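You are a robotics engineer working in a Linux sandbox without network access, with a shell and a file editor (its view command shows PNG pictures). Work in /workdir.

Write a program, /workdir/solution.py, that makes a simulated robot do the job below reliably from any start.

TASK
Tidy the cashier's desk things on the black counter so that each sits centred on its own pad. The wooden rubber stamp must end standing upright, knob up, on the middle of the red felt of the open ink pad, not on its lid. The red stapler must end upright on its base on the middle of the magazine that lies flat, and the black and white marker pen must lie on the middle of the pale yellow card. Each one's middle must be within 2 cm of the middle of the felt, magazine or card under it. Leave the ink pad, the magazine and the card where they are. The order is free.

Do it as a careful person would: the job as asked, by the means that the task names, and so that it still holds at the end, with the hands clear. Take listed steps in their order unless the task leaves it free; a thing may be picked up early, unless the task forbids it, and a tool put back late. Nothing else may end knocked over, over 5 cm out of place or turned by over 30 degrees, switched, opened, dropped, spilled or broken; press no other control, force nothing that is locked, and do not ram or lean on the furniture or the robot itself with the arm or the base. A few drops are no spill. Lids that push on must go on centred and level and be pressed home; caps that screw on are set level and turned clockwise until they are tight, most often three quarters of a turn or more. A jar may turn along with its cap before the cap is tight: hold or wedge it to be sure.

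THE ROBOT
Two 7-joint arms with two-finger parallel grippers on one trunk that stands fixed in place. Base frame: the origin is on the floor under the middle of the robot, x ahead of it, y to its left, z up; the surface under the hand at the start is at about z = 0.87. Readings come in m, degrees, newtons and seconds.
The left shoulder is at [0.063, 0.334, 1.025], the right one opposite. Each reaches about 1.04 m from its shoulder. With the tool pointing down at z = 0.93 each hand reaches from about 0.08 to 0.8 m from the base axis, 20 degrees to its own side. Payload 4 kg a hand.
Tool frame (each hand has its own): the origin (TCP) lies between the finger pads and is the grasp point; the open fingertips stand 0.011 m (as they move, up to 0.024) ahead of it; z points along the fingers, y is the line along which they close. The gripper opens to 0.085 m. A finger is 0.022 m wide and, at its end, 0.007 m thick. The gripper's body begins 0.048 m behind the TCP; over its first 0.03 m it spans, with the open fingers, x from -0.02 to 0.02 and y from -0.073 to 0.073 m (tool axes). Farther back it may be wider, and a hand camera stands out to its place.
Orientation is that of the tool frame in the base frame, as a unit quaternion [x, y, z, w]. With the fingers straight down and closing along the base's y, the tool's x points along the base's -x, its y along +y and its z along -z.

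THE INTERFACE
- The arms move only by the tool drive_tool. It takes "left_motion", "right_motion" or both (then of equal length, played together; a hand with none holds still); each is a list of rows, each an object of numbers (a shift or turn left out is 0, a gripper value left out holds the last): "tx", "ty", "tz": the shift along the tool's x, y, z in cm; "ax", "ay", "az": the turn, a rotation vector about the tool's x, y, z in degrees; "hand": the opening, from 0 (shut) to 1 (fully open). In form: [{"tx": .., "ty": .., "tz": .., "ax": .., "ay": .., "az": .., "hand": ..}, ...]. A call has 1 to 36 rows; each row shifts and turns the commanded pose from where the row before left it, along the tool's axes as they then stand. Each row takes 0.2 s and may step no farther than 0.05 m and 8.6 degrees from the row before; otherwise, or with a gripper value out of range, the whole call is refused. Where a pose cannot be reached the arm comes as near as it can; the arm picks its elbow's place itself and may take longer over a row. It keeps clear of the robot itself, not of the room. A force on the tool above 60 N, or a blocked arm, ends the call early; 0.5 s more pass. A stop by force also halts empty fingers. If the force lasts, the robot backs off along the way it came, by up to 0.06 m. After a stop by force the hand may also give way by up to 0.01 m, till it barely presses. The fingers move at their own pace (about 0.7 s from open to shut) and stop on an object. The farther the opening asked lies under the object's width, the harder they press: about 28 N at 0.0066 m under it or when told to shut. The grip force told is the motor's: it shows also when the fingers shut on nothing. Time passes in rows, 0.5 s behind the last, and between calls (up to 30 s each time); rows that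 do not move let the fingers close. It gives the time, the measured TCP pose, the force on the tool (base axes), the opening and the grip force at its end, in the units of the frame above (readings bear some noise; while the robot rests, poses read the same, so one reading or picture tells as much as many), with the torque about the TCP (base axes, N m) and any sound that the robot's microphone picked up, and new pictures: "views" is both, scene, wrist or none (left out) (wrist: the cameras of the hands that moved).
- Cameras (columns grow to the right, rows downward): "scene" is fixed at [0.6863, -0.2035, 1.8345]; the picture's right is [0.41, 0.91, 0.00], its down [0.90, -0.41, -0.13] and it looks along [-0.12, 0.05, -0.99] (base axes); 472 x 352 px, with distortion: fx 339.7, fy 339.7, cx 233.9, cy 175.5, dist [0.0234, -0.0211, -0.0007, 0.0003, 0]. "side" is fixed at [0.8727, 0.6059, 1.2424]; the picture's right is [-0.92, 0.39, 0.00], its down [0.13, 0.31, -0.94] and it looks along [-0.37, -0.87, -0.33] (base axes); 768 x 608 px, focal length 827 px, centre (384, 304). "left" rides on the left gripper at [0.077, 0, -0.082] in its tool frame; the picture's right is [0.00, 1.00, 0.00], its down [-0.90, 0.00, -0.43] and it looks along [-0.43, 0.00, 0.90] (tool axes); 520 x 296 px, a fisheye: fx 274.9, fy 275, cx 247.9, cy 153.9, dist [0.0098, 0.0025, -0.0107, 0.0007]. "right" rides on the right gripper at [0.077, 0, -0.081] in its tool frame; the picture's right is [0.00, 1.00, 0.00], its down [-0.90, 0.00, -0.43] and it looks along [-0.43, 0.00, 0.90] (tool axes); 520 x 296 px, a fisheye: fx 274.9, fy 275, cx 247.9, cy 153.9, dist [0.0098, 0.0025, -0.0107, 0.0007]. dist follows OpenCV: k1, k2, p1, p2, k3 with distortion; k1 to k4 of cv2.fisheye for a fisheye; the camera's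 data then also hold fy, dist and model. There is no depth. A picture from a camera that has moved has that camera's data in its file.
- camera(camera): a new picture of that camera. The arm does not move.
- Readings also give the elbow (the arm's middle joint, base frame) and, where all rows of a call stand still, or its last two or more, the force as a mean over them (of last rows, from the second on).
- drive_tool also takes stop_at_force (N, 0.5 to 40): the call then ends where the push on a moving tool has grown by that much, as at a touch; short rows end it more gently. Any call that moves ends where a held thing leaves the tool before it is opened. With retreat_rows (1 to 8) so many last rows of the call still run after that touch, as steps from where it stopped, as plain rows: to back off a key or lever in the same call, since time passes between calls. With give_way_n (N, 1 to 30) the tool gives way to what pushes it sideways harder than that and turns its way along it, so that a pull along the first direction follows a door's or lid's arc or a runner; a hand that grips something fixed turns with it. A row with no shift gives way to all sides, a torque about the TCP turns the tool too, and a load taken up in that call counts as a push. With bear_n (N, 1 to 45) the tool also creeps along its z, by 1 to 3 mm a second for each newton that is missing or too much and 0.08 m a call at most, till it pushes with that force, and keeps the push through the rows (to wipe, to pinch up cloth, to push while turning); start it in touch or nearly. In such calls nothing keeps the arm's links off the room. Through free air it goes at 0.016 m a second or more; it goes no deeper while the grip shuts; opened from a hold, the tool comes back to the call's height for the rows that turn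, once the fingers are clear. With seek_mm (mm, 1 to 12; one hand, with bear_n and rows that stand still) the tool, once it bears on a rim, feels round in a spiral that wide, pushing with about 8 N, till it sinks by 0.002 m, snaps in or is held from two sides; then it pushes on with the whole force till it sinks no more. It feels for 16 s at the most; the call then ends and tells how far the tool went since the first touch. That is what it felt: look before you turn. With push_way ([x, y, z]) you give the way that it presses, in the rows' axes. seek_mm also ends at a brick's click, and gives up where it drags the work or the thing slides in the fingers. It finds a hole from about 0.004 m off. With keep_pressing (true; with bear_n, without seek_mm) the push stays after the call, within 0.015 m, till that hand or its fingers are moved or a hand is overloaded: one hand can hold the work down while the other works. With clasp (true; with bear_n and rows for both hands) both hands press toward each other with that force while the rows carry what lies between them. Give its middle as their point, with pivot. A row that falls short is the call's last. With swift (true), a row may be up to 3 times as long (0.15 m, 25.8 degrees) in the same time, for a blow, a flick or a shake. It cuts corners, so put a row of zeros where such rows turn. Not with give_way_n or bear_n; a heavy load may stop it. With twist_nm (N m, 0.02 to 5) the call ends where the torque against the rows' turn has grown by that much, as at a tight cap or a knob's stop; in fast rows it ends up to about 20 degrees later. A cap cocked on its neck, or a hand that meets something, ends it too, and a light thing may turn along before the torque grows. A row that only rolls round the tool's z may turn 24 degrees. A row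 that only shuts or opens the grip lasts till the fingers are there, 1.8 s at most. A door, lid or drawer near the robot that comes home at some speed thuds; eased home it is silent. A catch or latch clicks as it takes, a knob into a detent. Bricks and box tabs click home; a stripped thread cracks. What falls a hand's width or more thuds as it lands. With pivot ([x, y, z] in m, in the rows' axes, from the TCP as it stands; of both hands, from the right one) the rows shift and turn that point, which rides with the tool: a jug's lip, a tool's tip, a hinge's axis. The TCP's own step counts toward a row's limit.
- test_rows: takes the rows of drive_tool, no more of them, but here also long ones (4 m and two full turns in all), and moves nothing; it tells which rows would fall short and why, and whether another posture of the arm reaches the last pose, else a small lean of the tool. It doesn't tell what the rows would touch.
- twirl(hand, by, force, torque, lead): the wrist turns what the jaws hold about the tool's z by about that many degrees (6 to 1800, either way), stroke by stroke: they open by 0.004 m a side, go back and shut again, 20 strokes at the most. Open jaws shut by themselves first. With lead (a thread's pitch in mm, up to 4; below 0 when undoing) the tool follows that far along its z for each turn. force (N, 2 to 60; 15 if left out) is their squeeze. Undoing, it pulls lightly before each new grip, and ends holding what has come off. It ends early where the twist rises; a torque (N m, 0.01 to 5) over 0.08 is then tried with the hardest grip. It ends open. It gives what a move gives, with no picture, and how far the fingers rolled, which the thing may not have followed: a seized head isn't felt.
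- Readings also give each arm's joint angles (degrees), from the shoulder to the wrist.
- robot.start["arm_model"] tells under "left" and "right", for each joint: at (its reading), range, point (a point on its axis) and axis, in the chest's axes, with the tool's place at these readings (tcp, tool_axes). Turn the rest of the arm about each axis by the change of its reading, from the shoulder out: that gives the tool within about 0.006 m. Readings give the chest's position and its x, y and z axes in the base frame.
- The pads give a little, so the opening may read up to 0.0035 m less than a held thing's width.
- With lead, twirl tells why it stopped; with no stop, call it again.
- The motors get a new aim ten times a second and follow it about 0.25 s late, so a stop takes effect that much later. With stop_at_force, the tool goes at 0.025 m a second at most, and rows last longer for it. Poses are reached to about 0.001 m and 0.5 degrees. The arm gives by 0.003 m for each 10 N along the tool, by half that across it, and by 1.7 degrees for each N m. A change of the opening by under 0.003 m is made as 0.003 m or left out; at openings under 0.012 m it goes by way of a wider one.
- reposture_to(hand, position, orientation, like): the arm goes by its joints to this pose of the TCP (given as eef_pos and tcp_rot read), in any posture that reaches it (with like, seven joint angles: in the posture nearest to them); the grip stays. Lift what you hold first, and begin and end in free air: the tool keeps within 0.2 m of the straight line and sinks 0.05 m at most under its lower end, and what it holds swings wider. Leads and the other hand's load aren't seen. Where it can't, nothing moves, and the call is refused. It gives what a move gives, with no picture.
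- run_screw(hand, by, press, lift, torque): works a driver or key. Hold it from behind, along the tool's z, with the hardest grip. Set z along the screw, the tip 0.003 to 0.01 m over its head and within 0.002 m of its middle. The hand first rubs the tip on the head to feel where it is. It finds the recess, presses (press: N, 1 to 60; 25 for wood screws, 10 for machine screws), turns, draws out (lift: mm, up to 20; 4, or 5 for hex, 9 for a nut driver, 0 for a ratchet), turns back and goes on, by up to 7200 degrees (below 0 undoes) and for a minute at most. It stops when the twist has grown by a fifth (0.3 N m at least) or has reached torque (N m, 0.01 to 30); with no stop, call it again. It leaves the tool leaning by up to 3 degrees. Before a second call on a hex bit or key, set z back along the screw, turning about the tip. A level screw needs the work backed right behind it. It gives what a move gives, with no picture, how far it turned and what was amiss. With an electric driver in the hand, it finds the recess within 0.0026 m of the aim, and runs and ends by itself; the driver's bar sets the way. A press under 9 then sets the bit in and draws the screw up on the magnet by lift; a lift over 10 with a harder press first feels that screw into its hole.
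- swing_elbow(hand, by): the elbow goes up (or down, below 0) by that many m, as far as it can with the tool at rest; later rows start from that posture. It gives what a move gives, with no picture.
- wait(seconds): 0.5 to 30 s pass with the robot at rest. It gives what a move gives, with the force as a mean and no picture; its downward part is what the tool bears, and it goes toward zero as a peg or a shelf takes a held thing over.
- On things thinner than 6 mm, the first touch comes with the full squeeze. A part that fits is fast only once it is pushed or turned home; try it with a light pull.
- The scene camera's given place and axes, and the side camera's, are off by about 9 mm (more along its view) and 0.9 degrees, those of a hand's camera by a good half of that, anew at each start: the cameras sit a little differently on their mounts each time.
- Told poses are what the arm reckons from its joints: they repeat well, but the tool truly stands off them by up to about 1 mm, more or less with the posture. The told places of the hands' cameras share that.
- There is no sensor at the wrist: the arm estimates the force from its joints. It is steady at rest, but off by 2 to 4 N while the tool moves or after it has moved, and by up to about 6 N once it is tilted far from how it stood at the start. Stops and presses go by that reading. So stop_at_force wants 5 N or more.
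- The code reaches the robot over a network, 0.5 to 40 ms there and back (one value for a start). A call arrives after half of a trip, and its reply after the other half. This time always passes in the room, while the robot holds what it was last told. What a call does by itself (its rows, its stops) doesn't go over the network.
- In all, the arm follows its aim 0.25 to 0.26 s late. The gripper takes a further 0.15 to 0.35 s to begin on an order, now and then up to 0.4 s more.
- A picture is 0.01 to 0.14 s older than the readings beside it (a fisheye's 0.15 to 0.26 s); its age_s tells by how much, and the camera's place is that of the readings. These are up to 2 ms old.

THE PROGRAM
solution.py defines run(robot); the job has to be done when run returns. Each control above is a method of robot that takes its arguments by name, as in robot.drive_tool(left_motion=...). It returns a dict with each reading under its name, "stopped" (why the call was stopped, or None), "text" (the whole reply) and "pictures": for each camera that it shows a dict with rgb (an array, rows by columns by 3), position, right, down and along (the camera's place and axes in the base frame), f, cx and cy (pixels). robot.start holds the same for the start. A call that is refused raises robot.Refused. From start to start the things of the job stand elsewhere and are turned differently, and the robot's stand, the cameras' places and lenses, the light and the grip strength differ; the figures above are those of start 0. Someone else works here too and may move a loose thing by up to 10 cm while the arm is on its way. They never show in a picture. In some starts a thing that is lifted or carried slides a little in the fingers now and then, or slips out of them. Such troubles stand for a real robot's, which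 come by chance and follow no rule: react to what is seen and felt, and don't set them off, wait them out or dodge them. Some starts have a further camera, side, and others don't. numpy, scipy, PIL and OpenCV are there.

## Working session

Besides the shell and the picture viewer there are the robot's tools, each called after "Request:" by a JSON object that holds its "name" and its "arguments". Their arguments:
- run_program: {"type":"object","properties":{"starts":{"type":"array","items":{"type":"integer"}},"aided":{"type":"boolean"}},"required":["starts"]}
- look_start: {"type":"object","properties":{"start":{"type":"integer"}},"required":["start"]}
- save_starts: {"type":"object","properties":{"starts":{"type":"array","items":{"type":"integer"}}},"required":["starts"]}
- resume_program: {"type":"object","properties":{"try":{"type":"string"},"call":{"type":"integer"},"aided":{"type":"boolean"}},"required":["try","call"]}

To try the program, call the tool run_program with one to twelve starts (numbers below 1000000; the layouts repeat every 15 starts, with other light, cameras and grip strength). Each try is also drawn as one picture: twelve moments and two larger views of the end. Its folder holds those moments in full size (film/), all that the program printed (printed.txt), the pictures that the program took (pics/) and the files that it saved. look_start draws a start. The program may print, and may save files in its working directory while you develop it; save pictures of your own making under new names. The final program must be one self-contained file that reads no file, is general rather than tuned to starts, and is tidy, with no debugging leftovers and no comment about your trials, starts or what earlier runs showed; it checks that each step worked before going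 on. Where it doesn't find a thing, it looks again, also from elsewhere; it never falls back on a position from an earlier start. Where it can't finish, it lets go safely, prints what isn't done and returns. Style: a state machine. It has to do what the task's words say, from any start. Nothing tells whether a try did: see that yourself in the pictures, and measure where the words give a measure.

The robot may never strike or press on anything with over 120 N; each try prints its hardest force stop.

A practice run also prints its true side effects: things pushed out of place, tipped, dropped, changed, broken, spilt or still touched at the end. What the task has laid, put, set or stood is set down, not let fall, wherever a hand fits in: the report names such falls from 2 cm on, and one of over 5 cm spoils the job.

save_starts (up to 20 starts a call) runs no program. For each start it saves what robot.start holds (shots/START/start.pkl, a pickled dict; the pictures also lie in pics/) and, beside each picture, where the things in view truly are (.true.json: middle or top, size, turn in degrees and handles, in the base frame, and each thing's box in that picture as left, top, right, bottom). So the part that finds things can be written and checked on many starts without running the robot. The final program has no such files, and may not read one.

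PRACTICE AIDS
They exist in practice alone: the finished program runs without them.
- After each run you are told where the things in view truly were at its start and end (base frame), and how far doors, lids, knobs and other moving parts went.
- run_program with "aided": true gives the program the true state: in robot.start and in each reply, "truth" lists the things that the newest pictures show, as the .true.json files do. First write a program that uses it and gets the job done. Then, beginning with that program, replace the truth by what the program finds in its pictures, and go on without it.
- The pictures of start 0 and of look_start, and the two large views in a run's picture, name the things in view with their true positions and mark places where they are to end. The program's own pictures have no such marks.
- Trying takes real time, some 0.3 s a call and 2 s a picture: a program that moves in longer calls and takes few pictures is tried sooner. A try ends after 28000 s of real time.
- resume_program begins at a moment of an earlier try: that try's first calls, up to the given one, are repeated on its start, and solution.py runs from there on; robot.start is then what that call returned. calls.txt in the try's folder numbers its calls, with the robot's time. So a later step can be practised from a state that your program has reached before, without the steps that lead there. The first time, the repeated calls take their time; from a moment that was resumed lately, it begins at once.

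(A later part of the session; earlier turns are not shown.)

```bash
cd /workdir && cat src/2_vision.py
```

```text
# ---------------------------------------------------------------------------------- pictures

def ramp(values, low, high):
    return np.clip((values - low) / (high - low), 0, 1)


def disc(radius):
    size = 2 * max(int(round(radius)), 1) + 1
    return cv2.getStructuringElement(cv2.MORPH_ELLIPSE, (size, size))


def fill(canvas, outline, value=1):
    cv2.fillConvexPoly(canvas, np.round(outline * 16).astype(np.int32), value, cv2.LINE_8, 4)


class Grid:
    """Cells over the part of the counter's plane that the arms can work on."""

    def __init__(self, cell):
        self.cell = cell
        self.corner = np.array([0.2, -0.85])
        self.xy = self.corner + cell * np.moveaxis(np.indices((int(0.85 / cell), int(1.3 / cell))), 0, -1)

    def points(self, z):
        return np.dstack([self.xy, np.full(self.xy.shape[:2], z)])

    def read(self, values, points):
        cells = np.round((points[..., :2] - self.corner) / self.cell).astype(int)
        cells = np.clip(cells, 0, np.array(values.shape) - 1)
        return values[cells[..., 0], cells[..., 1]]


GRID = Grid(0.004)


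class View:
    """One picture with its camera, its colour maps and the pixels that the robot leaves free."""

    def __init__(self, camera, picture, robot):
        self.camera = camera
        self.rgb = np.ascontiguousarray(picture["rgb"])
        self.robot = robot
        self.fisheye = picture.get("model") == "fisheye"
        self.focal = np.array([picture["f"], picture.get("fy", picture["f"])])
        self.centre = np.array([picture["cx"], picture["cy"]])
        self.distortion = np.array(picture.get("dist", np.zeros(5)), float)
        self.told = frame(*picture["position"])
        self.told[:3, :3] = np.column_stack([picture["right"], picture["down"], picture["along"]])
        self.mount(np.eye(4))
        self.maps = self.colour_maps()

    def mount(self, correction):
        """Place the camera, and mark what the robot hides from it."""
        self.frame = self.told @ correction
        self.to_camera = inverse(self.frame)
        self.seen = np.ones(self.rgb.shape[:2], np.uint8)
        centres = carried(self.to_camera, self.robot[:, :3])
        ranges = length(centres)
        radii = self.robot[:, 3] + 0.002 + 0.01 * ranges
        ahead = (ranges > radii) & (centres[:, 2] > 0.2 * ranges)
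        sizes = self.focal[0] * np.arcsin(radii[ahead] / ranges[ahead])
        if not self.fisheye:
            sizes *= (ranges / centres[:, 2])[ahead] ** 1.5
        for pixel, size in zip(self.project(self.robot[ahead, :3]), sizes):
            cv2.circle(self.seen, np.round(pixel).astype(int).tolist(), int(size) + 1, 0, -1)

    def project(self, points):
        local = carried(self.to_camera, points)
        flat = local[..., :2] / np.maximum(local[..., 2:], 1e-3)
        radius = np.maximum(length(flat), 1e-9)[..., None]
        k = self.distortion
        if self.fisheye:
            bent = np.arctan(radius)
            bent = bent * np.polyval([*k[::-1], 1], bent ** 2)
        else:
            bent = np.minimum(radius, 5) * np.polyval([k[4], k[1], k[0], 1], np.minimum(radius, 1.2) ** 2)
        return flat * bent / radius * self.focal + self.centre

    def scale(self, point):
        """Pixels per metre at a point."""
        return self.focal[0] / length(point - self.frame[:3, 3])

    def from_above(self, image, points):
        return cv2.remap(image, self.project(points).astype(np.float32), None, cv2.INTER_LINEAR)

    def colour_maps(self):
        """How well each pixel fits each colour (0 to 1), judged against the counter's grey."""
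        rgb = cv2.GaussianBlur(self.rgb.astype(np.float32), (0, 0), 0.7) + 1
        light = rgb.mean(axis=2)
        dull = (np.ptp(rgb, axis=2) < 0.35 * light) & (light < 160) & (self.seen > 0)
        x, y = np.moveaxis(GRID.xy, -1, 0)
        middle = (np.abs(x - 0.6) < 0.26) & (np.abs(y + 0.15) < 0.38)
        middle &= self.from_above(dull.astype(np.float32), GRID.points(COUNTER_Z)) > 0.99
        samples = self.from_above(rgb, GRID.points(COUNTER_Z))[middle]
        grey = np.median(samples if len(samples) > 50 else rgb.reshape(-1, 3), axis=0)
        rgb /= grey
        hue, saturation, _ = cv2.split(cv2.cvtColor(rgb, cv2.COLOR_RGB2HSV))
        light = rgb.mean(axis=2)
        plain = ((saturation < 0.15) & (np.abs(light - 1.05) < 0.35) & dull).astype(np.float32)
        level = (cv2.blur(light * plain, (91, 91)) + 0.02) / (cv2.blur(plain, (91, 91)) + 0.02)
        rgb /= level[..., None]
        light, chroma = light / level, np.ptp(rgb, axis=2)

        def hued(middle_hue, spread):
            return ramp(np.abs((hue - middle_hue + 180) % 360 - 180), spread + 3, spread - 3)

        def closed(image):
            lettering = disc(0.002 * self.focal[0] / max(self.frame[2, 3] - COUNTER_Z, 0.1))
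            return cv2.morphologyEx(image, cv2.MORPH_CLOSE, lettering)

        blue = hued(215, 15) * ramp(chroma, 0.3, 0.6) * ramp(saturation, 0.35, 0.5)
        printed = closed(np.maximum(ramp(light, 1.4, 2.0), ramp(chroma, 0.2, 0.5) * (1 - hued(215, 30))) * (1 - blue))
        return {"red": hued(2, 11) * ramp(chroma, 0.25, 0.75) * ramp(saturation, 0.2, 0.35),
                "wood": hued(29, 10) * ramp(chroma, 0.15, 0.45) * ramp(saturation, 0.2, 0.35),
                "pale": closed(ramp(rgb.min(axis=2), 1.25, 2.0)),
                "black": closed(ramp(light, 0.95, 0.7) * (1 - printed)),
                "printed": printed, "blue": blue}

    def outlines(self, thing, place):
        """(colour, outline in pixels) for each part of a thing."""
        pixels = self.project(carried(place, np.vstack([points for _, points in thing.parts])))
        ends = np.cumsum([len(points) for _, points in thing.parts])
        return [(colour, cv2.convexHull(part.astype(np.float32))[:, 0])
                for (colour, _), part in zip(thing.parts, np.split(pixels, ends))]

    def silhouettes(self, places, margin=0.003):
        """The pixels that these things cover."""
        covered = np.zeros_like(self.seen)
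        for thing, place in places.items():
            border = int(np.clip(2 * margin * self.scale(place[:3, 3]), 3, 40))
            for _, outline in self.outlines(thing, place):
                fill(covered, outline)
                cv2.polylines(covered, [np.round(outline).astype(np.int32)], True, 1, border)
        return covered


def calibrate(views, height_at):
    """Corrections of the cameras' mounts that make all views agree on the counter's features."""
    grid, sift = Grid(0.00125), cv2.SIFT_create()
    cells, features = grid.points(COUNTER_Z), []
    for view in views:
        usable = cv2.erode(view.from_above(view.seen, cells), disc(6))
        keys, descriptors = sift.detectAndCompute(view.from_above(view.rgb, cells), usable)
        xy = grid.corner + grid.cell * np.reshape([key.pt[::-1] for key in keys], (-1, 2))
        points = np.column_stack([xy, np.full(len(xy), COUNTER_Z)])
        flat = np.isfinite(height_at(points))
        if flat.sum() > 10:
            features.append((view, points[flat], carried(view.to_camera, points[flat]), descriptors[flat]))
    pairs = []
    for (a, points_a, rays_a, keys_a), (b, points_b, rays_b, keys_b) in itertools.combinations(features, 2):
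        matches = [(best.queryIdx, best.trainIdx)
                   for best, second in cv2.BFMatcher().knnMatch(keys_a, keys_b, k=2)
                   if best.distance < 0.75 * second.distance
                   and length(points_a[best.queryIdx] - points_b[best.trainIdx]) < 0.07]
        if len(matches) > 5:
            in_a, in_b = np.transpose(matches)
            pairs.append((a, rays_a[in_a], b, rays_b[in_b], height_at(points_b[in_b])))
    if not pairs:
        return {}
    spread = np.array([0.004, 0.004, 0.005, 0.4, 0.4, 0.4])
    cameras = {"scene": 2 * spread, "left": spread, "right": spread}

    def corrections(values):
        return {camera: frame(*(row * cameras[camera])) for camera, row in zip(cameras, values.reshape(-1, 6))}

    def on_surface(camera, rays, heights):
        rays = rays @ camera[:3, :3].T
        return camera[:2, 3] + rays[:, :2] * ((heights - camera[2, 3]) / rays[:, 2])[:, None]

    def residuals(values):
        mounts = corrections(values)
        misses = np.vstack([on_surface(a.told @ mounts[a.camera], rays_a, heights)
                            - on_surface(b.told @ mounts[b.camera], rays_b, heights)
                            for a, rays_a, b, rays_b, heights in pairs]) / 0.001
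        return np.r_[(misses / (1 + length(misses)[:, None] ** 2) ** 0.4).ravel(), 2 * values]

    return corrections(optimize.least_squares(residuals, np.zeros(6 * len(cameras))).x)


class Finder:
    """Fits one thing's model to some views, given where the other things are."""

    def __init__(self, thing, views, others):
        self.thing = thing
        self.views = views
        self.seen, self.gains, self.unexplained = {}, {}, {}
        for view in views:
            loose, paper, felt = (view.silhouettes({other: others[other] for other in group if other in others})
                                  for group in (PAD_OF, (CARD, MAGAZINE), (INK_PAD,)))
            # A colour tells nothing on a pad of that colour; black tells most on paper.
            worth = {"pale": 1 - paper, "red": 1 - felt, "black": 0.5 + 1.5 * paper}
            self.seen[view] = view.seen & (1 - loose)
            votes = {colour: (2 * view.maps[colour] - 1) * self.seen[view] for colour in thing.colours}
            self.gains[view] = [np.where(vote > 0, vote * worth.get(colour, 1), vote) for colour, vote in votes.items()]
            self.unexplained[view] = view.maps[thing.colours[0]] * worth.get(thing.colours[0], 1)

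    def drawn(self, view, place, border=0):
        """A window of the picture, and in it the number of the colour expected at each pixel."""
        outlines = [(colour, outline) for colour, outline in view.outlines(self.thing, place) if colour]
        pixels = np.vstack([outline for _, outline in outlines])
        size = np.array(view.seen.shape[::-1])
        low = np.clip(pixels.min(axis=0).astype(int) - border - 1, 0, size - 1)
        high = np.clip(pixels.max(axis=0).astype(int) + border + 2, low + 1, size)
        labels = np.zeros((high - low)[::-1], np.uint8)
        for colour, outline in outlines:
            fill(labels, outline - low, self.thing.colours.index(colour) + 1)
        return np.s_[low[1]:high[1], low[0]:high[0]], labels

    def gain(self, place):
        """Pixels of the right colour less pixels of a wrong one."""
        total = 0.0
        for view in self.views:
            window, labels = self.drawn(view, place)
            total += sum(gains[window][labels == number].sum()
                         for number, gains in enumerate(self.gains[view], 1))
        return float(total)

    def judge(self, place):
        """How well the thing fits there (1 at best), and the largest share of it that a view shows."""
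        sums = np.zeros((len(self.thing.colours) + 1, 2))
        shown = 0.0
        for view in self.views:
            scale = min(view.scale(place[:3, 3]), 3000)
            window, labels = self.drawn(view, place, int(0.01 * scale) + 2)
            seen = self.seen[view][window] > 0
            rim = (cv2.dilate(labels, disc(0.01 * scale + 1)) > 0) & (cv2.dilate(labels, disc(0.002 * scale)) == 0)
            regions = [(self.unexplained[view], rim)]
            regions += [(view.maps[colour], labels == number) for number, colour in enumerate(self.thing.colours, 1)]
            sums += [(image[window][region & seen].sum(), (region & seen).sum()) for image, region in regions]
            whole = sum(cv2.contourArea(outline) for colour, outline in view.outlines(self.thing, place) if colour)
            shown = max(shown, ((labels > 0) & seen).sum() / max(whole, (labels > 0).sum(), 1))
        spill, main, *rest = sums[:, 0] / np.maximum(sums[:, 1], 1)
        lacking = sum(max(0.6 - share, 0) for share, count in zip(rest, sums[2:, 1]) if count > 20)
        evidence = 3 * self.gain(place) / max(sums[1:, 1].sum(), 1)
        return min(main - spill - lacking, evidence), shown

    def refine(self, placed, steps):
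        """The best fitting of the places placed(*values), with the values starting from 0."""
        steps = np.asarray(steps)
        inertia = 0.003 * max(self.gain(placed(*0 * steps)), 100)
        result = optimize.minimize(
            lambda values: inertia * length(values) - self.gain(placed(*values * steps)),
            0 * steps, method="Nelder-Mead",
            options={"initial_simplex": np.vstack([0 * steps, np.eye(len(steps))]) - 0.2,
                     "xatol": 0.04, "fatol": np.inf, "maxfev": 60 * len(steps)})
        return placed(*result.x * steps)

    def candidates(self, allowed, count=3):
        """Likely (x, y, yaw) of the main part, from matching the thing's plan all over the counter."""
        middle = self.thing.parts[0][1].mean(axis=0)
        points = GRID.points(COUNTER_Z + middle[2])
        weights = [3.0 if view.fisheye else 1.0 for view in self.views]

        def merged(images):
            return sum(w * view.from_above(np.float32(image), points)
                       for w, view, image in zip(weights, self.views, images))

        cover = np.maximum(merged(self.seen[view] for view in self.views), 1)
        maps = [merged(self.gains[view][i] for view in self.views) / cover for i in range(len(self.thing.colours))]
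        spill = merged(self.unexplained[view] * self.seen[view] for view in self.views) / cover
        half = int(self.thing.radius / GRID.cell) + 5
        yaws, scores = np.arange(0, 360, 10), []
        for yaw in yaws:
            labels = np.zeros((2 * half + 1, 2 * half + 1), np.uint8)
            for colour, part in self.thing.parts:
                if colour:
                    cells = carried(frame(yaw=yaw), part - middle)[:, 1::-1] / GRID.cell + half
                    fill(labels, cv2.convexHull(np.float32(cells)), self.thing.colours.index(colour) + 1)
            rim = (cv2.dilate(labels, disc(3)) > 0) & (labels == 0)
            score = -2 * cv2.filter2D(spill, -1, rim / rim.sum())
            for number, gains in enumerate(maps, 1):
                score += cv2.filter2D(gains, -1, (labels == number) / (labels == number).sum()) / len(maps)
            scores.append(score)
        best, best_yaw = np.where(allowed, np.max(scores, axis=0), -np.inf), yaws[np.argmax(scores, axis=0)]
        best[cv2.blur(np.maximum(maps[0], 0), (9, 9)) < 0.05] = -np.inf
        for _ in range(count):
            cell = np.unravel_index(np.argmax(best), best.shape)
            if best[cell] > -0.6:
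                yield (*GRID.xy[cell], best_yaw[cell])
            best[length(GRID.xy - GRID.xy[cell]) < 0.04] = -np.inf


# ---------------------------------------------------------------------------------- the counter

class Desk:
    """What is known of the counter and of the things on it."""

    GOOD_FIT = 0.8
    LEAST_FIT = 0.6
    RAIL_HEIGHT = 0.04
    GOODS_HEIGHT = 0.28

    def __init__(self):
        self.mounts = {}
        self.places = {}
        self.past_near_rail = np.ones(GRID.xy.shape[:2])
        self.before_far_rail = np.ones(GRID.xy.shape[:2])
        self.foreign = np.zeros(GRID.xy.shape[:2], np.uint8)
        self.from_goods = np.ones(GRID.xy.shape[:2])

    @property
    def inside_rails(self):
        return np.minimum(self.past_near_rail, self.before_far_rail)

    def others(self, *things):
        return {other: place for other, place in self.places.items() if other not in things}

    def surface(self, points):
        """The height of what a thing would rest on at these points."""
        heights = np.full(points.shape[:-1], COUNTER_Z)
        for pad in PADS:
            if pad in self.places:
                local = np.abs(carried(inverse(self.places[pad]), points)[..., :2])
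                above = (local < pad.solids[0][0].max(axis=0)[:2]).all(axis=-1)
                heights = np.where(above, np.maximum(heights, COUNTER_Z + pad.top), heights)
        return heights

    def flat_surface(self, points):
        """The same, but infinite off the counter and near anything tall."""
        flat = (GRID.read(self.inside_rails, points) > 0.02) & (GRID.read(self.from_goods, points) > 0.03)
        for place in self.others(*PADS).values():
            flat &= length(points[..., :2] - place[:2, 3]) > 0.06
        return np.where(flat, self.surface(points), np.inf)

    def resting(self, thing, x, y, yaw):
        z = self.surface(np.array([[x, y, COUNTER_Z]]))[0] if thing in PAD_OF else COUNTER_Z
        return frame(x, y, z, yaw)

    def find_rails(self, views):
        """Fit a line to the inner edge of the blue rail on each long side of the counter."""
        points = GRID.points(COUNTER_Z + 0.015)
        x, y = np.moveaxis(GRID.xy, -1, 0)
        distances = []
        for outward in (-1, 1):
            edge = []
            for view in views:
                blue = (view.from_above(view.maps["blue"] * view.seen, points) > 0.5)
                reach = np.where(blue & (outward * (x - x.mean()) > 0.15), outward * x, np.inf).min(axis=0)
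                edge += [(at, out) for at, out in zip(y[0, ::3], reach[::3]) if np.isfinite(out)]
            if len(edge) < 20:
                raise Setback("the counter's edge is not in view")
            along, out = np.transpose(edge)
            slope, offset = stats.siegelslopes(out, along)
            distances.append(offset + slope * y - outward * x)
        self.past_near_rail, self.before_far_rail = distances

    def find_goods(self, views, places):
        """Map what stands on the counter apart from the things of the job."""
        points = GRID.points(COUNTER_Z)
        shown, bare = False, False
        for view in views:
            seen = view.from_above(np.float32(view.seen), points) > 0.99
            strange = view.maps["printed"] * (1 - view.silhouettes(places, 0.01))
            shown, bare = shown | seen, bare | seen & (view.from_above(strange, points) < 0.5)
        self.foreign = np.uint8(np.where(shown, ~bare, self.foreign) & (self.inside_rails > 0.015))
        goods = cv2.morphologyEx(cv2.morphologyEx(self.foreign, cv2.MORPH_CLOSE, disc(2)), cv2.MORPH_OPEN, disc(6))
        self.from_goods = ndimage.distance_transform_edt(goods == 0) * GRID.cell

    def fit(self, finder, guess, rest):
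        """(quality, share shown, place) of the best fit near a level frame, for one way to rest."""
        def placed(dx, dy, turn):
            level = guess @ frame(dx, dy, 0, turn)
            return self.resting(finder.thing, *level[:2, 3], yaw_of(level)) @ rest

        place = finder.refine(placed, (0.008, 0.008, 0.4 / finder.thing.radius))
        return (*finder.judge(place), place)

    def locate(self, thing, views, others):
        """Where a thing is now: near where it was, elsewhere, or None."""
        finder, fits = Finder(thing, views, others), [(0, 0, None)]

        def best():
            return max(fits, key=lambda fit: fit[0])

        if thing in self.places:
            before = self.places[thing]
            if finder.judge(before)[1] < 0.3:
                return before
            rest = thing.rest_of(before)
            fits.append(self.fit(finder, before @ inverse(rest), rest))
            if thing is STAPLER and fits[-1][1] > 0.9:
                fits.append(self.fit(finder, before @ inverse(rest) @ frame(yaw=180), rest))
        if best()[0] < self.GOOD_FIT:
            for x, y, yaw in finder.candidates(self.inside_rails > 0):
                for rest in thing.rests:
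                    if best()[0] < self.GOOD_FIT:
                        to_middle = frame(*carried(rest, thing.parts[0][1]).mean(axis=0)[:2])
                        guesses = frame(x, y, 0, yaw + np.array(thing.confusable)) @ inverse(to_middle)
                        found = [self.fit(finder, guess, rest) for guess in guesses]
                        fits += [fit for fit in found if self.is_plausible(thing, *fit)]
        quality, _, place = best()
        if quality < self.LEAST_FIT:
            return None
        return self.with_lid(place, views) if thing is INK_PAD else place

    def is_plausible(self, thing, quality, shown, place):
        """A new find has to be mostly in view, and to fit very well if it lies among the goods."""
        among_goods = GRID.read(self.from_goods, carried(place, thing.parts[0][1])).min() < 0.01
        return shown > 0.6 and (quality > 0.85 or not among_goods)

    def with_lid(self, place, views):
        """The ink pad's place, turned so that its lid lies where a lid's black rim shows."""
        rim = np.vstack([np.linspace((x, 0.045, 0.005), (x, 0.1, 0.005), 12) for x in (-0.053, 0.053)]
                        + [np.linspace((-0.05, 0.106, 0.005), (0.05, 0.106, 0.005), 20)])[None]
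        options, blackness = (place, place @ frame(yaw=180)), []
        for option in options:
            points = carried(option, rim)
            black, seen = 0.0, 0.0
            for view in views:
                widened = cv2.dilate(view.maps["black"] * view.seen, disc(0.003 * view.scale(place[:3, 3])))
                black += view.from_above(widened * view.seen, points).sum()
                seen += float(view.from_above(view.seen, points).sum())
            blackness.append((black + 3) / (seen + 10))
        return options[int(blackness[1] > blackness[0] + 0.1)]

    def update(self, views, held=None):
        """Take in new views; held gives the place of a thing that is in a hand."""
        held = held or {}
        for view in views:
            view.mount(self.mounts.get(view.camera, np.eye(4)))
        for thing in (*PADS, *PAD_OF):
            place = None if thing in held else self.locate(thing, views, {**self.others(thing), **held})
            if place is None:
                self.places.pop(thing, None)
            else:
                self.places[thing] = place
        self.find_goods(views, {**self.places, **held})

    def room(self, frames, spheres, without=()):
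        """How near spheres that ride on each of some frames come to anything but the counter's top."""
        points, radii = carried(frames, spheres[:, :3]), spheres[:, 3]
        height = points[..., 2] - COUNTER_Z
        gaps = [np.maximum(GRID.read(self.inside_rails, points), height - self.RAIL_HEIGHT),
                GRID.read(self.before_far_rail, points) + 0.05,
                np.maximum(GRID.read(self.from_goods, points) - 0.025, height - self.GOODS_HEIGHT)]
        gaps += [thing.distance(carried(inverse(place), points))
                 for thing, place in self.others(CARD, MAGAZINE, *without).items()]
        return (np.min(gaps, axis=0) - radii).min(axis=-1)

    def headroom(self, frames, spheres):
        """How high such spheres stay over the surface under them."""
        points = carried(frames, spheres[:, :3])
        return (points[..., 2] - spheres[:, 3] - self.surface(points)).min(axis=-1)

    def miss(self, thing):
        """How far an upright thing's middle is from its pad's; infinite if it is not so seen."""
        pad = PAD_OF[thing]
        if thing not in self.places or pad not in self.places or tilt_of(self.places[thing]) > 10:
            return np.inf
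        return length(self.places[thing][:2, 3] - self.places[pad][:2, 3])
```

```bash
cd /workdir && cat src/3_plan.py src/4_job.py
```

```text
# ---------------------------------------------------------------------------------- planning

CARRY_HEIGHT = 0.03             # a carried thing's foot over the surface that it leaves or nears
HOVER = frame(z=-0.08)          # back along the fingers, for a close look
APPROACH = frame(z=np.linspace(0, -0.08, 6))
RELEASE_SLACK = 0.014           # the opening beyond a thing's width when it is let go


def raised(frames, height):
    return frame(z=height) @ frames


@dataclass
class Plan:
    thing: Thing
    hand: str
    pick: np.ndarray            # the tool's frame at the grip
    gap: float                  # the opening on the way there
    hold: np.ndarray            # the thing's frame in the tool's
    goal: np.ndarray            # the thing's frame when it is set down
    cost: float
    stopover: bool = False      # it is set down on the bare counter, to be gripped anew


class Planner:
    """Chooses hands, grips and routes."""

    def __init__(self, desk, driver):
        self.desk = desk
        self.driver = driver

    def grips(self, thing, place):
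        """Tool frames for taking a thing, its frame in the tool once the jaws are shut, and costs."""
        if thing is STAMP:
            options = combinations([0], [0.059], range(0, 360, 15), range(-100, 101, 10), [0])
        elif thing is STAPLER:
            options = combinations((0.005, 0.02), [0.035], (0, 180), range(-32, 33, 8), (0, -7, 7, -14, 14))
        else:
            options = combinations((0, -0.015, 0.015, -0.035, 0.035), [0.009], (0, 180),
                                   range(-30, 31, 10), (0, -10, 10, -20, 20))
        along, height, heading, pitch, roll = options.T
        depth = frame(z=-0.016 if thing is MARKER else 0)
        picks = place @ frame(along, 0, height, heading, pitch, roll) @ FINGERS_DOWN @ depth
        lift = np.maximum(0.003 - self.desk.headroom(picks, hand_spheres(thing.width + 0.01)), 0)
        holds = inverse(frame(along, 0, height + lift * place[2, 2], heading, pitch) @ FINGERS_DOWN @ depth)
        slant = np.abs(picks[:, 2, 1])
        costs = (25 * np.abs(along) + 5 * slant + (angle(-picks[:, 2, 2]) / (50 if thing is STAMP else 30)) ** 2
                 + 0.6 * np.maximum(-picks[:, 2, 0], 0))
        usable = (lift < 0.008) & (slant < 0.36) & (picks[:, 2, 2] < -0.3)
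        return raised(picks, lift)[usable], holds[usable], costs[usable]

    def goals(self, thing):
        """Frames in which a thing sits centred on its pad, and costs that favour sitting squarely."""
        pad = PAD_OF[thing]
        turns = np.arange(0, 360, 15)
        askew = np.abs(np.sin(np.radians(turns)))
        costs = {STAMP: np.where(askew < 0.51, 3 * askew, np.inf), MARKER: 1.2 * askew,
                 STAPLER: 0.3 * np.abs(np.sin(np.radians(2 * turns)))}[thing]
        return self.desk.places[pad] @ frame(z=pad.top, yaw=turns), costs

    def setting_costs(self, hand, starts, holds, goals):
        """For each hold and each goal, the cost of getting there; infinite if out of reach."""
        arm = self.driver.arms[hand]
        tools = goals[None] @ inverse(holds)[:, None]
        turn = np.abs(arm.pose(tools)[..., 3] - arm.pose(starts)[:, None, 3])
        costs = np.maximum(arm.strain(tools), arm.strain(raised(tools, CARRY_HEIGHT))) + turn / 400
        lean = angle(-tools[..., 2, 2])
        return np.where(lean < 72, costs + (lean / 80) ** 2, np.inf)

    def fits_in(self, thing, hold, goal):
        """Whether there is room for a thing at its goal, and for the hand that lets go of it."""
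        tools, spheres = goal @ inverse(hold) @ APPROACH, hand_spheres(thing.width + RELEASE_SLACK)
        return (self.desk.room(goal, thing.spheres(), (thing, PAD_OF[thing])) > 0.004
                and self.desk.room(tools, spheres, (thing,)).min() > 0.002
                and self.desk.headroom(tools[0], spheres) > -0.002)

    def transfer(self, thing, place, goals, goal_costs):
        """The cheapest way for one hand to take a thing from a place to one of some goals, or None."""
        picks, holds, costs = self.grips(thing, place)
        gaps, crowding = thing.width + np.array([0.026, 0.016, 0.009]), []
        for number, gap in enumerate(gaps):
            spheres = hand_spheres(gap)
            room = self.desk.room(picks[:, None] @ APPROACH, spheres, (thing,)).min(axis=1)
            own = (thing.distance(carried(inverse(holds), spheres[:, :3])) - spheres[:, 3]).min(axis=1)
            crowding.append(np.where((room > 0.001) & (own > 0.002),
                                     3 * ramp(room, 0.014, 0) ** 2 + ramp(room, 0.03, 0) + 0.5 * number ** 2, np.inf))
        costs, gaps = costs + np.min(crowding, axis=0), gaps[np.argmin(crowding, axis=0)]
        totals = []
        for hand, arm in self.driver.arms.items():
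            way = np.abs(arm.pose(picks @ HOVER) - self.driver.pose(hand))
            effort = np.minimum(2 * length(way[:, :3]) + way[:, 3:].sum(axis=1) / 50, 0.5)
            picking = costs + effort + np.maximum(arm.strain(picks), arm.strain(picks @ HOVER))
            totals.append(picking[:, None] + goal_costs + self.setting_costs(hand, picks, holds, goals))
        totals = np.array(totals)
        for index in np.argsort(totals, axis=None)[:min(np.isfinite(totals).sum(), 300)]:
            arm, grip, goal = np.unravel_index(index, totals.shape)
            if self.fits_in(thing, holds[grip], goals[goal]):
                return Plan(thing, list(self.driver.arms)[arm], picks[grip], gaps[grip], holds[grip],
                            goals[goal], totals[arm, grip, goal])
        return None

    def stopovers(self, thing):
        """Free spots on the bare counter that both hands reach, as frames of the thing."""
        spots = combinations(np.arange(0.42, 0.7, 0.04), np.arange(-0.24, 0.13, 0.04))
        spots = frame(*spots[np.argsort(length(spots - (0.54, -0.06)))].T, COUNTER_Z)
        circle = np.array([[0, 0, 0, thing.radius + 0.015]])
        free = self.desk.room(spots, circle, (thing,)) > 0
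        for pad, place in self.desk.others(*PAD_OF).items():
            free &= pad.distance(carried(inverse(place), spots[:, :3, 3])) > thing.radius
        lying = thing.rest_of(self.desk.places[thing])
        rests = [UPRIGHT] if lying is UPRIGHT else [UPRIGHT, lying]
        return [spot @ frame(yaw=np.arange(0, 360, 45)) @ rest for spot in spots[free][:3] for rest in rests]

    def plan(self, thing):
        """A way to put a thing on its pad, or else to a spot from which there is one, or None."""
        place, goals = self.desk.places[thing], self.goals(thing)
        direct = self.transfer(thing, place, *goals)
        if direct:
            return direct
        for spots in self.stopovers(thing):
            onward = [self.transfer(thing, spot, *goals) for spot in spots]
            first = self.transfer(thing, place, spots, np.array([plan.cost + 5 if plan else np.inf for plan in onward]))
            if first:
                first.stopover = True
                return first
        return None

    def goal_from_here(self, plan):
        """The best goal for a thing that is in the hand, as its pad lies now, or None."""
        goals, costs = (plan.goal[None], np.zeros(1)) if plan.stopover else self.goals(plan.thing)
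        costs = costs + self.setting_costs(plan.hand, self.driver.frame(plan.hand)[None], plan.hold[None], goals)[0]
        costs += [0 if alike(goal, plan.goal, 0.02, 7) else 0.3 for goal in goals]
        for index in np.argsort(costs)[:np.isfinite(costs).sum()]:
            if self.fits_in(plan.thing, plan.hold, goals[index]):
                return goals[index]
        return None

    def route(self, hand, end, spheres, rises, without=()):
        """Poses that lead clear of everything to an end pose, at the first rise that serves."""
        arm, start = self.driver.arms[hand], self.driver.pose(hand)
        needed = min(0.02, self.desk.room(tool_frame([start, end]), spheres, without).min() - 0.002)
        corners = combinations(np.arange(0.34, 0.8, 0.05), np.arange(-0.45, 0.3, 0.05))
        corners = np.vstack([(start + end)[:2] / 2, corners])
        legs = np.array([length(corners - start[:2]), length(corners - end[:2])]) + 1e-6
        for rise in rises:
            high_start, high_end = start.copy(), end.copy()
            high_start[2], high_end[2] = np.maximum((start[2], end[2]), min(start[2], end[2]) + rise)
            for index in np.argsort(legs.sum(axis=0), kind="stable")[:60]:
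                for share in (legs[0, index] / legs[:, index].sum(), 0, 1):
                    corner = np.r_[corners[index], (high_start + share * (high_end - high_start))[2:]]
                    straight = index == 0 and 0 < share < 1
                    path = [high_start] + [corner] * (not straight) + [high_end, end]
                    frames = tool_frame(steps_along([start, *path], 0.015, 8))
                    if (np.isfinite(arm.strain(frames, slack=0.35)).all()
                            and self.desk.room(frames, spheres, without).min() >= needed
                            and self.desk.headroom(frames[1:], spheres).min(initial=1) > 0.005):
                        return path
        raise Setback(f"there is no clear way for the {hand} hand")


# ---------------------------------------------------------------------------------- the job

class State(Enum):
    PREPARE = auto()
    SURVEY = auto()
    CHOOSE = auto()
    SEARCH = auto()
    APPROACH = auto()
    GRIP = auto()
    LIFT = auto()
    CARRY = auto()
    SET_DOWN = auto()
    RELEASE = auto()
    RECOVER = auto()
    CONFIRM = auto()
    FINISH = auto()
    END = auto()


class Job:
    """The state machine: each state is a method that returns the next state."""

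    TOLERANCE = 0.012
    MOST_SETBACKS = 14
    MOST_STEPS = 160
    MOST_SEARCHES = 4
    OVERVIEW = {"right": (0.58, -0.25, COUNTER_Z + 0.33, 0, -25, 0),
                "left": (0.58, 0.04, COUNTER_Z + 0.33, 0, -25, 0)}
    CROSS_VIEWS = {"right": ((0.58, -0.1, COUNTER_Z + 0.21, 100, -10, -5),
                             (0.58, -0.12, COUNTER_Z + 0.21, -80, -10, 5)),
                   "left": ((0.58, 0.02, COUNTER_Z + 0.21, 80, -10, -5),
                            (0.58, 0.0, COUNTER_Z + 0.21, -100, -10, 5))}

    def __init__(self, robot):
        self.refused = robot.Refused
        self.driver = Driver(robot)
        self.desk = Desk()
        self.planner = Planner(self.desk, self.driver)
        self.hand = "right"
        self.plan = None
        self.holding = False
        self.setbacks = 0
        self.searches = 0

    def run(self):
        state = State.PREPARE
        for step in itertools.count():
            if state is State.END:
                return
            try:
                if step == self.MOST_STEPS:
                    self.setbacks = self.MOST_SETBACKS
                    raise Setback("too many steps")
                state = getattr(self, state.name.lower())()
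            except (Setback, self.refused) as trouble:
                print(f"{state.name}: {trouble}")
                self.setbacks += 1
                state = State.RECOVER if self.setbacks <= self.MOST_SETBACKS + 2 else State.FINISH

    # ------------------------------------------------------------------------------ helpers

    def held_place(self):
        return self.driver.frame(self.hand) @ self.plan.hold

    def look(self):
        views = self.driver.look(self.hand)
        self.desk.update(views, {self.plan.thing: self.held_place()} if self.holding else None)
        return views

    def travel(self, hand, pose):
        """Take an empty hand to a pose, high over the things unless it is nearly there."""
        pose, start = np.array(pose, float), self.driver.pose(hand)
        if alike(tool_frame(start), tool_frame(pose), 0.001, 1):
            return
        near = alike(tool_frame(start), tool_frame(pose), 0.02, 12)
        rise = 0 if near else max(COUNTER_Z + 0.14 - min(start[2], pose[2]), 0)
        spheres = hand_spheres(self.driver.gap(hand))
        self.driver.move(hand, self.planner.route(hand, pose, spheres, (rise, 0, rise + 0.06)))

    def use(self, hand):
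        """Make this the working hand, with the other one out of its way."""
        other = self.driver.arms[OTHER[hand]]
        if not alike(self.driver.frame(other.hand), tool_frame(other.parked), 0.02, 10):
            self.travel(other.hand, other.parked)
        self.hand = hand

    def visit(self, hand, pose):
        self.use(hand)
        self.travel(hand, pose)
        if self.driver.gap(hand) < 0.9 * FULL_GAP:
            self.driver.set_gap(hand, FULL_GAP)

    def undone(self):
        return [thing for thing in PAD_OF if self.desk.miss(thing) > self.TOLERANCE]

    def check_hold(self):
        if self.driver.gap(self.hand) < 0.4 * self.plan.thing.width:
            self.holding = False
            raise Setback(f"the {self.plan.thing.name} is not in the fingers")

    def shift_to(self, tool):
        """The pose of a tool frame near the present one."""
        pose, now = self.driver.arms[self.hand].pose(tool), self.driver.pose(self.hand)
        pose[3] = (pose[3] - now[3] + 180) % 360 - 180 + now[3]
        return pose

    # ------------------------------------------------------------------------------ states

    def prepare(self):
        """Draw both hands up and back, and turn their wrists to the middle of their range."""
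        for hand, arm in self.driver.arms.items():
            start = self.driver.pose(hand)
            self.driver.move(hand, [np.r_[min(start[0], 0.38), start[1], arm.parked[2], start[3:]]])
        for hand in ("left", "right"):
            self.driver.follow(hand, [self.driver.arms[hand].parked], 0.2)
            self.driver.raise_elbow(hand)
            self.driver.move(hand, [self.driver.arms[hand].parked])
        return State.SURVEY

    def survey(self):
        """See the counter from several sides, calibrate the cameras and find the things."""
        overviews, cross_views = [], []
        for hand in ("left", "right"):
            self.visit(hand, self.OVERVIEW[hand])
            overviews.append(self.driver.look(hand))
            self.desk.find_rails(overviews[-1])
            self.desk.update(overviews[-1][1:])
            for pose in self.CROSS_VIEWS[hand]:
                self.visit(hand, pose)
                cross_views.append(self.driver.look(hand)[1])
        views = overviews[0] + overviews[1] + cross_views
        self.desk.mounts = calibrate(views, self.desk.flat_surface)
        for view in views:
            view.mount(self.desk.mounts.get(view.camera, np.eye(4)))
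        self.desk.find_rails(views)
        self.desk.places.clear()
        self.desk.update(overviews[0] + overviews[1])
        return State.CHOOSE

    def choose(self):
        """Pick the next thing to move, the tallest first."""
        if not self.undone():
            return State.CONFIRM
        if len(self.desk.places) < len(PADS) + len(PAD_OF) and self.searches == 0:
            return State.SEARCH
        for thing in self.undone():
            if thing in self.desk.places and PAD_OF[thing] in self.desk.places:
                self.plan = self.planner.plan(thing)
                if self.plan:
                    return State.APPROACH
        return State.SEARCH if self.searches < self.MOST_SEARCHES else State.FINISH

    def search(self):
        """Look again, from other places, until everything is found."""
        self.searches += 1
        for hand in (self.hand, OTHER[self.hand]):
            for pose in (self.OVERVIEW[hand], *self.CROSS_VIEWS[hand]):
                self.visit(hand, pose)
                self.look()
                if len(self.desk.places) == len(PADS) + len(PAD_OF):
                    return State.CHOOSE
        return State.CHOOSE

    def approach(self):
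        """Hover over the thing and look at it closely; go on if the planned grip still suits."""
        plan = self.plan
        self.use(plan.hand)
        self.travel(plan.hand, self.driver.arms[plan.hand].pose(plan.pick @ HOVER))
        self.look()
        if plan.thing not in self.undone() or not {plan.thing, PAD_OF[plan.thing]} <= self.desk.places.keys():
            return State.CHOOSE
        self.plan = self.planner.plan(plan.thing)
        if not self.plan:
            return State.CHOOSE
        suits = self.plan.hand == plan.hand and alike(self.plan.pick, plan.pick, 0.012, 6)
        return State.GRIP if suits else State.APPROACH

    def grip(self):
        """Go down round the thing, see that it is still there and shut the fingers."""
        plan, expected = self.plan, self.desk.places[self.plan.thing]
        self.driver.set_gap(self.hand, plan.gap)
        self.driver.move(self.hand, [self.shift_to(plan.pick @ frame(z=-0.055))], 0.08)
        self.driver.move(self.hand, [self.shift_to(plan.pick)], 0.04, stop_at_force=10)
        self.look()
        place = self.desk.places.get(plan.thing)
        if place is None or not alike(place, expected, 0.01, 10):
            raise Setback(f"the {plan.thing.name} is no longer between the fingers")
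        self.driver.set_gap(self.hand, 0)
        if abs(self.driver.gap(self.hand) - plan.thing.width) > 0.007:
            raise Setback(f"the fingers did not shut on the {plan.thing.name}")
        self.holding = True
        del self.desk.places[plan.thing]
        return State.LIFT

    def lift(self):
        self.driver.move(self.hand, [self.shift_to(raised(self.driver.frame(self.hand), CARRY_HEIGHT))], 0.05)
        self.look()
        self.check_hold()
        return State.CARRY

    def carry(self):
        """Take the thing low over the counter to above its goal, and look at the goal again."""
        plan = self.plan
        above = raised(plan.goal @ inverse(plan.hold), CARRY_HEIGHT)
        spheres = np.vstack([hand_spheres(plan.thing.width), moved_spheres(plan.hold, plan.thing.spheres())])
        path = self.planner.route(self.hand, self.driver.arms[self.hand].pose(above), spheres, (0, 0.012, 0.05, 0.08))
        self.driver.move(self.hand, path, 0.12)
        self.look()
        self.check_hold()
        goal = self.planner.goal_from_here(plan) if PAD_OF[plan.thing] in self.desk.places else None
        if goal is None:
            raise Setback(f"the {PAD_OF[plan.thing].name} cannot be reached with this grip")
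        plan.goal = goal
        still = alike(raised(goal @ inverse(plan.hold), CARRY_HEIGHT), above, 0.012, 8)
        return State.SET_DOWN if still else State.CARRY

    def set_down(self):
        """Lower the thing until the surface takes it."""
        tool = self.plan.goal @ inverse(self.plan.hold)
        self.driver.move(self.hand, [self.shift_to(raised(tool, 0.02))], 0.05)
        self.driver.follow(self.hand, [self.shift_to(raised(tool, -0.001))], 0.01, stop_at_force=6)
        self.check_hold()
        return State.RELEASE

    def release(self):
        """Open the fingers, draw back along them and look at the result."""
        self.driver.set_gap(self.hand, self.plan.thing.width + RELEASE_SLACK)
        self.holding = False
        self.desk.places[self.plan.thing] = self.held_place()
        self.driver.move(self.hand, [self.shift_to(self.driver.frame(self.hand) @ HOVER)], 0.08)
        self.look()
        self.searches = 0
        return State.CHOOSE

    def recover(self):
        """Put down what is held, get the hand clear and look again."""
        if self.plan is None:
            return State.PREPARE if self.setbacks < 3 else State.FINISH
        if self.holding and self.driver.gap(self.hand) > 0.4 * self.plan.thing.width:
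            down = raised(self.driver.frame(self.hand), COUNTER_Z - 0.002 - self.held_place()[2, 3])
            self.driver.follow(self.hand, [self.shift_to(down)], 0.02, stop_at_force=6)
        self.holding = False
        self.driver.set_gap(self.hand, max(self.driver.gap(self.hand), self.plan.thing.width) + 0.01)
        if self.driver.pose(self.hand)[2] < COUNTER_Z + 0.12:
            self.driver.follow(self.hand, [self.shift_to(self.driver.frame(self.hand) @ HOVER)], 0.08)
        self.look()
        self.searches = 0
        return State.CHOOSE if self.setbacks <= self.MOST_SETBACKS else State.FINISH

    def confirm(self):
        """Measure all three things once more from above."""
        for hand in (self.hand, OTHER[self.hand]):
            self.visit(hand, self.OVERVIEW[hand])
            self.look()
        return State.CHOOSE if self.undone() else State.FINISH

    def finish(self):
        """Report how things stand."""
        for thing, pad in PAD_OF.items():
            miss = self.desk.miss(thing)
            if miss < 0.02:
                print(f"done: the {thing.name} is {1000 * miss:.0f} mm from the middle of the {pad.name}")
            else:
                print(f"NOT done: the {thing.name} is not seen upright on the middle of the {pad.name}")
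        return State.END


def run(robot):
    Job(robot).run()
```

```bash
cd /workdir && cat build.sh dev.py ed.py rp.py t1.py tr.py mont.py; ls runs
```

```text
#!/bin/bash
# build.sh [dev [hook.py]] : core.py = src/*.py ; solution.py = core (+ harness)
cd /workdir; cat src/*.py > core.py; cp core.py solution.py
if [ "$1" = dev ]; then cat dev.py $2 >> solution.py; fi
python3 -c "import solution"


# ==== development harness ====
import pickle as _pk, time as _tm, traceback as _tb
_N={STAMP:'rubber stamp',STAPLER:'stapler',MARKER:'marker pen',CARD:'rain check card',MAGAZINE:'ruttlemay magazine',INK_PAD:'ink pad top'}
def _truth(r):
    return {t['name']+(' top' if 'top' in t else ''):t for t in r.get('truth',[])}
def run(robot):
    log=open('trace.txt','w');looks=[]
    def P(*a):print(*a,file=log,flush=True)
    job=Job(robot);d=job.driver
    def f(a,n=3):return ' '.join(f'{x:.{n}f}' for x in a)
    def wrap(n):
        o=getattr(job,n)
        def g():
            t=_tm.process_time();P(f"== {n.upper()} t={d.reading['t']}")
            try:r=o()
            except Exception as e:P('   !!',repr(e));raise
            p=job.plan
            if n in('choose','approach') and p and r in(State.APPROACH,State.GRIP):
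                a=d.arms[p.hand];P(f'   plan {p.thing.name} {p.hand} pick {f(a.pose(p.pick))} gap {p.gap:.3f} set {f(a.pose(p.goal@inverse(p.hold)))} cost {p.cost:.2f} stop {p.stopover} cpu {_tm.process_time()-t:.1f}')
            return r
        setattr(job,n,g)
    for s in State:
        if s is not State.END:wrap(s.name.lower())
    play=d.play
    def play2(hand,rows,**k):
        r=play(hand,rows,**k);R=d.reading
        if rows and 'views' not in k:
            p=d.pose(hand);T=_truth(R);t=T.get(_N[job.plan.thing]) if job.plan else None
            P(f"   {hand[0]} {len(rows)} -> {f(p[:3],4)} {f(p[3:],0)} gap {d.gap(hand):.4f} F {f(R[hand+'_force'],1)} J {f(R[hand+'_joint angles'],0)}",(f"| {t['centre']} y{t['yaw']} t{t['tilt']} foot {t['foot_top_z'][0]}" if t else ''),(r or '')[:150])
        return r
    d.play=play2
    look=d.look
    def look2(hand,*a,**k):
        v=look(hand,*a,**k);R=dict(d.reading);R['pictures']={c:p for c,p in R['pictures'].items() if c!='side'}
        looks.append(dict(hand=hand,reading=R,held=(job.plan.thing.name,job.plan.hold) if job.holding else None,places={t.name:p for t,p in job.desk.places.items()}))
        return v
    d.look=look2
    upd=job.desk.update
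    def upd2(views,held=None):
        upd(views,held);k=job.desk;T=_truth(d.reading);o=[]
        for t,n in _N.items():
            if t in k.places:
                p=k.places[t];q,sh=Finder(t,views,{**k.others(t),**(held or {})}).judge(p);s=f'{t.name[:5]} '
                if n in T:
                    e=(p[:2,3]-T[n].get('centre',T[n].get('top'))[:2])*1000;m=90 if t is MAGAZINE else 180 if t in(CARD,STAMP) else 360
                    s+=f"e{e[0]:.0f},{e[1]:.0f},{(yaw_of(p)-T[n]['yaw']+m/2)%m-m/2:.0f}"
                else:s+=f'{p[0,3]*1000:.0f},{p[1,3]*1000:.0f},{yaw_of(p):.0f}'
                o.append(s+f" q{q*100:.0f} s{sh*100:.0f}"+(' TIPPED' if tilt_of(p)>5 else ''))
            elif t not in (held or {}):o.append(t.name[:5]+' LOST')
        P(f'   look{len(looks)-1}',' | '.join(o))
    job.desk.update=upd2
    if '_hook' in globals():_hook(job,P)
    try:job.run()
    finally:
        st={k:v for k,v in robot.start.items() if k!='pictures'}
        _pk.dump(dict(start=st,looks=looks,mounts=job.desk.mounts,rails=(job.desk.past_near_rail,job.desk.before_far_rail)),open('log.pkl','wb'))
def sub(f,a,b):
    s=open(f).read();assert s.count(a)==1,(f,s.count(a),a[:70]);open(f,'w').write(s.replace(a,b))
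M,V,P,J='src/1_models.py','src/2_vision.py','src/3_plan.py','src/4_job.py'
from t1 import *
np.set_printoptions(precision=3,suppress=True,linewidth=150)
BY={t.name:t for t in NAMES}
class Rep:
    def __init__(s,run):
        s.L=pickle.load(open(f'runs/{run}/log.pkl','rb'));r=R();r.start=s.L['start'];s.d=Driver(r);s.k=Desk();s.k.mounts=s.L['mounts'];s.k.past_near_rail,s.k.before_far_rail=s.L['rails'];s.p=Planner(s.k,s.d);s.n=len(s.L['looks'])
    def views(s,i):
        l=s.L['looks'][i];s.d.reading=l['reading'];vs=[View(c,l['reading']['pictures'][c],s.d.spheres()) for c in('scene',l['hand'])]
        for v in vs:v.mount(s.k.mounts.get(v.camera,np.eye(4)))
        s.held={BY[l['held'][0]]:s.d.frame(l['hand'])@l['held'][1]} if l['held'] else {}
        s.hand=l['hand'];s.truth={t['name']+(' top' if 'top' in t else ''):t for t in l['reading'].get('truth',[])}
        return vs
    def places(s,i): return {BY[n]:p for n,p in s.L['looks'][min(i,s.n-1)]['places'].items()}
    def step(s,i):
        vs=s.views(i);s.k.places=s.places(i);s.k.update(vs,s.held);return vs
    def show(s,v):
        im=overlay(v,{**s.k.places,**s.held});k=s.k
        for m in((k.from_goods>0)&(k.from_goods<.005),abs(k.inside_rails)<.002):
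            if m.any():
                for u in v.project(GRID.points(.87)[m]):cv2.circle(im,u.astype(int).tolist(),0,(255,0,0))
        return im
if __name__=='__main__':
    ims=[]
    for a in sys.argv[1:]:
        if '_' in a:r=Rep(a);continue
        i=int(a.rstrip('sh'));vs=r.step(i)
        ims+=[lab(r.show(v),i) for v in (vs[:1] if a[-1]=='s' else vs[1:] if a[-1]=='h' else vs)]
    mont(ims,min(len(ims),3 if len(ims)!=4 else 2),'tmp/a.png')
import sys,time,pickle
from core import *
from mont import *
from tr import truth
NAMES={STAMP:'rubber stamp',STAPLER:'stapler',MARKER:'marker pen',CARD:'rain check card',MAGAZINE:'ruttlemay magazine',INK_PAD:'ink pad top'}
class R: pass
def overlay(v,places,k=1):
    im=v.rgb.copy();im[v.seen==0]=(im[v.seen==0]*.7+(0,0,70)).astype('uint8')
    im=cv2.resize(im,None,fx=k,fy=k)
    for t,p in places.items():
        for c,o in v.outlines(t,p):cv2.polylines(im,[np.round(((o+.5)*k-.5)*16).astype('i4')],True,(0,255,255) if c else (255,0,255),1,cv2.LINE_AA,4)
    return im
if __name__=='__main__':
  ims=[]
  for s in range(int(sys.argv[1]),int(sys.argv[2])):
    r=R();r.start=load(s);d=Driver(r);T=truth(s);t0=time.time()
    vs=[View(c,r.start['pictures'][c],d.spheres()) for c in('scene',)]
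    k=Desk();k.find_rails(vs);k.update(vs);o=[]
    for t,n in NAMES.items():
        if t in k.places and n in T:
            p=k.places[t];e=(p[:2,3]-T[n].get('centre',T[n].get('top'))[:2])*1000;q,sh=Finder(t,vs,k.others(t)).judge(p)
            m=90 if t is MAGAZINE else 180 if t in(CARD,STAMP) else 360
            o.append(f"{t.name[:5]} {e[0]:3.0f},{e[1]:3.0f},{(yaw_of(p)-T[n]['yaw']+m/2)%m-m/2:3.0f} q{q:.2f}"+('T' if tilt_of(p)>5 else ''))
        else:o.append(t.name[:5]+' ---')
    print(s,'|'.join(o),f'{.2-k.past_near_rail[0,160]:.3f} {.2+k.before_far_rail[0,160]:.3f} {time.time()-t0:.1f}s')
    im=overlay(vs[0],k.places);P=GRID.points(.87)[(k.from_goods>0)&(k.from_goods<.005)]
    for u in vs[0].project(P):cv2.circle(im,u.astype(int).tolist(),0,(255,0,0))
    ims.append(lab(im,s))
  v=View('left',r.start['pictures']['left'],d.spheres())
  mont(ims[2:7]+[overlay(v,k.places)],3,'tmp/a.png')
import json,glob,pickle,numpy as np
def truth(s):
    T={}
    for f in glob.glob(f'shots/{s}/pics/*.true.json'):
        for t in json.load(open(f))['things']:
            n=t['name']
            if 'top' in t: n+=' top'
            T[n]=t
    return T
if __name__=='__main__':
  for s in range(20):
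    T=truth(s); d=pickle.load(open(f'shots/{s}/start.pkl','rb'))
    print(s,list(d['pictures']),[d['pictures'][c]['rgb'].shape[:2] for c in d['pictures']],'L',d['left_eef_pos'],d['left_tcp_rot'],'R',d['right_eef_pos'],d['right_tcp_rot'])
    print('    J',d['left_joint angles'],d['right_joint angles'],d['chest position'],d['pictures']['scene']['position'],d['pictures']['scene']['f'],d['pictures']['left']['f'])
    print('   ',' | '.join(f"{n[:8]} {T[n].get('centre',T[n].get('top'))} {T[n]['yaw']}" for n in ['rubber stamp','ink pad top','stapler','ruttlemay magazine','marker pen','rain check card','pineapple','buttermilk bottle'] if n in T))
  print({(n,tuple(t.get('size',[]))) for s in range(20) for n,t in truth(s).items()})
import pickle,cv2,numpy as np,sys
def load(s): return pickle.load(open(f'shots/{s}/start.pkl','rb'))
def mont(ims,n,path):
    h=max(i.shape[0] for i in ims);w=max(i.shape[1] for i in ims)
    rows=(len(ims)+n-1)//n
    o=np.zeros((rows*h,n*w,3),np.uint8)
    for k,i in enumerate(ims): o[k//n*h:k//n*h+i.shape[0],k%n*w:k%n*w+i.shape[1]]=i
    cv2.imwrite(path,o[...,::-1])
def lab(i,t):
    i=np.ascontiguousarray(i).copy();cv2.putText(i,str(t),(4,18),0,0.6,(255,255,0),2);return i
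if __name__=='__main__':
    mont([lab(load(s)['pictures']['scene']['rgb'],s) for s in range(0,9)],3,'tmp/a.png')
    mont([lab(load(s)['pictures']['scene']['rgb'],s) for s in range(9,18)],3,'tmp/b.png')
002_start0
003_start0
003_start15
005_start0
005_start1
006_start0
007_start0
```

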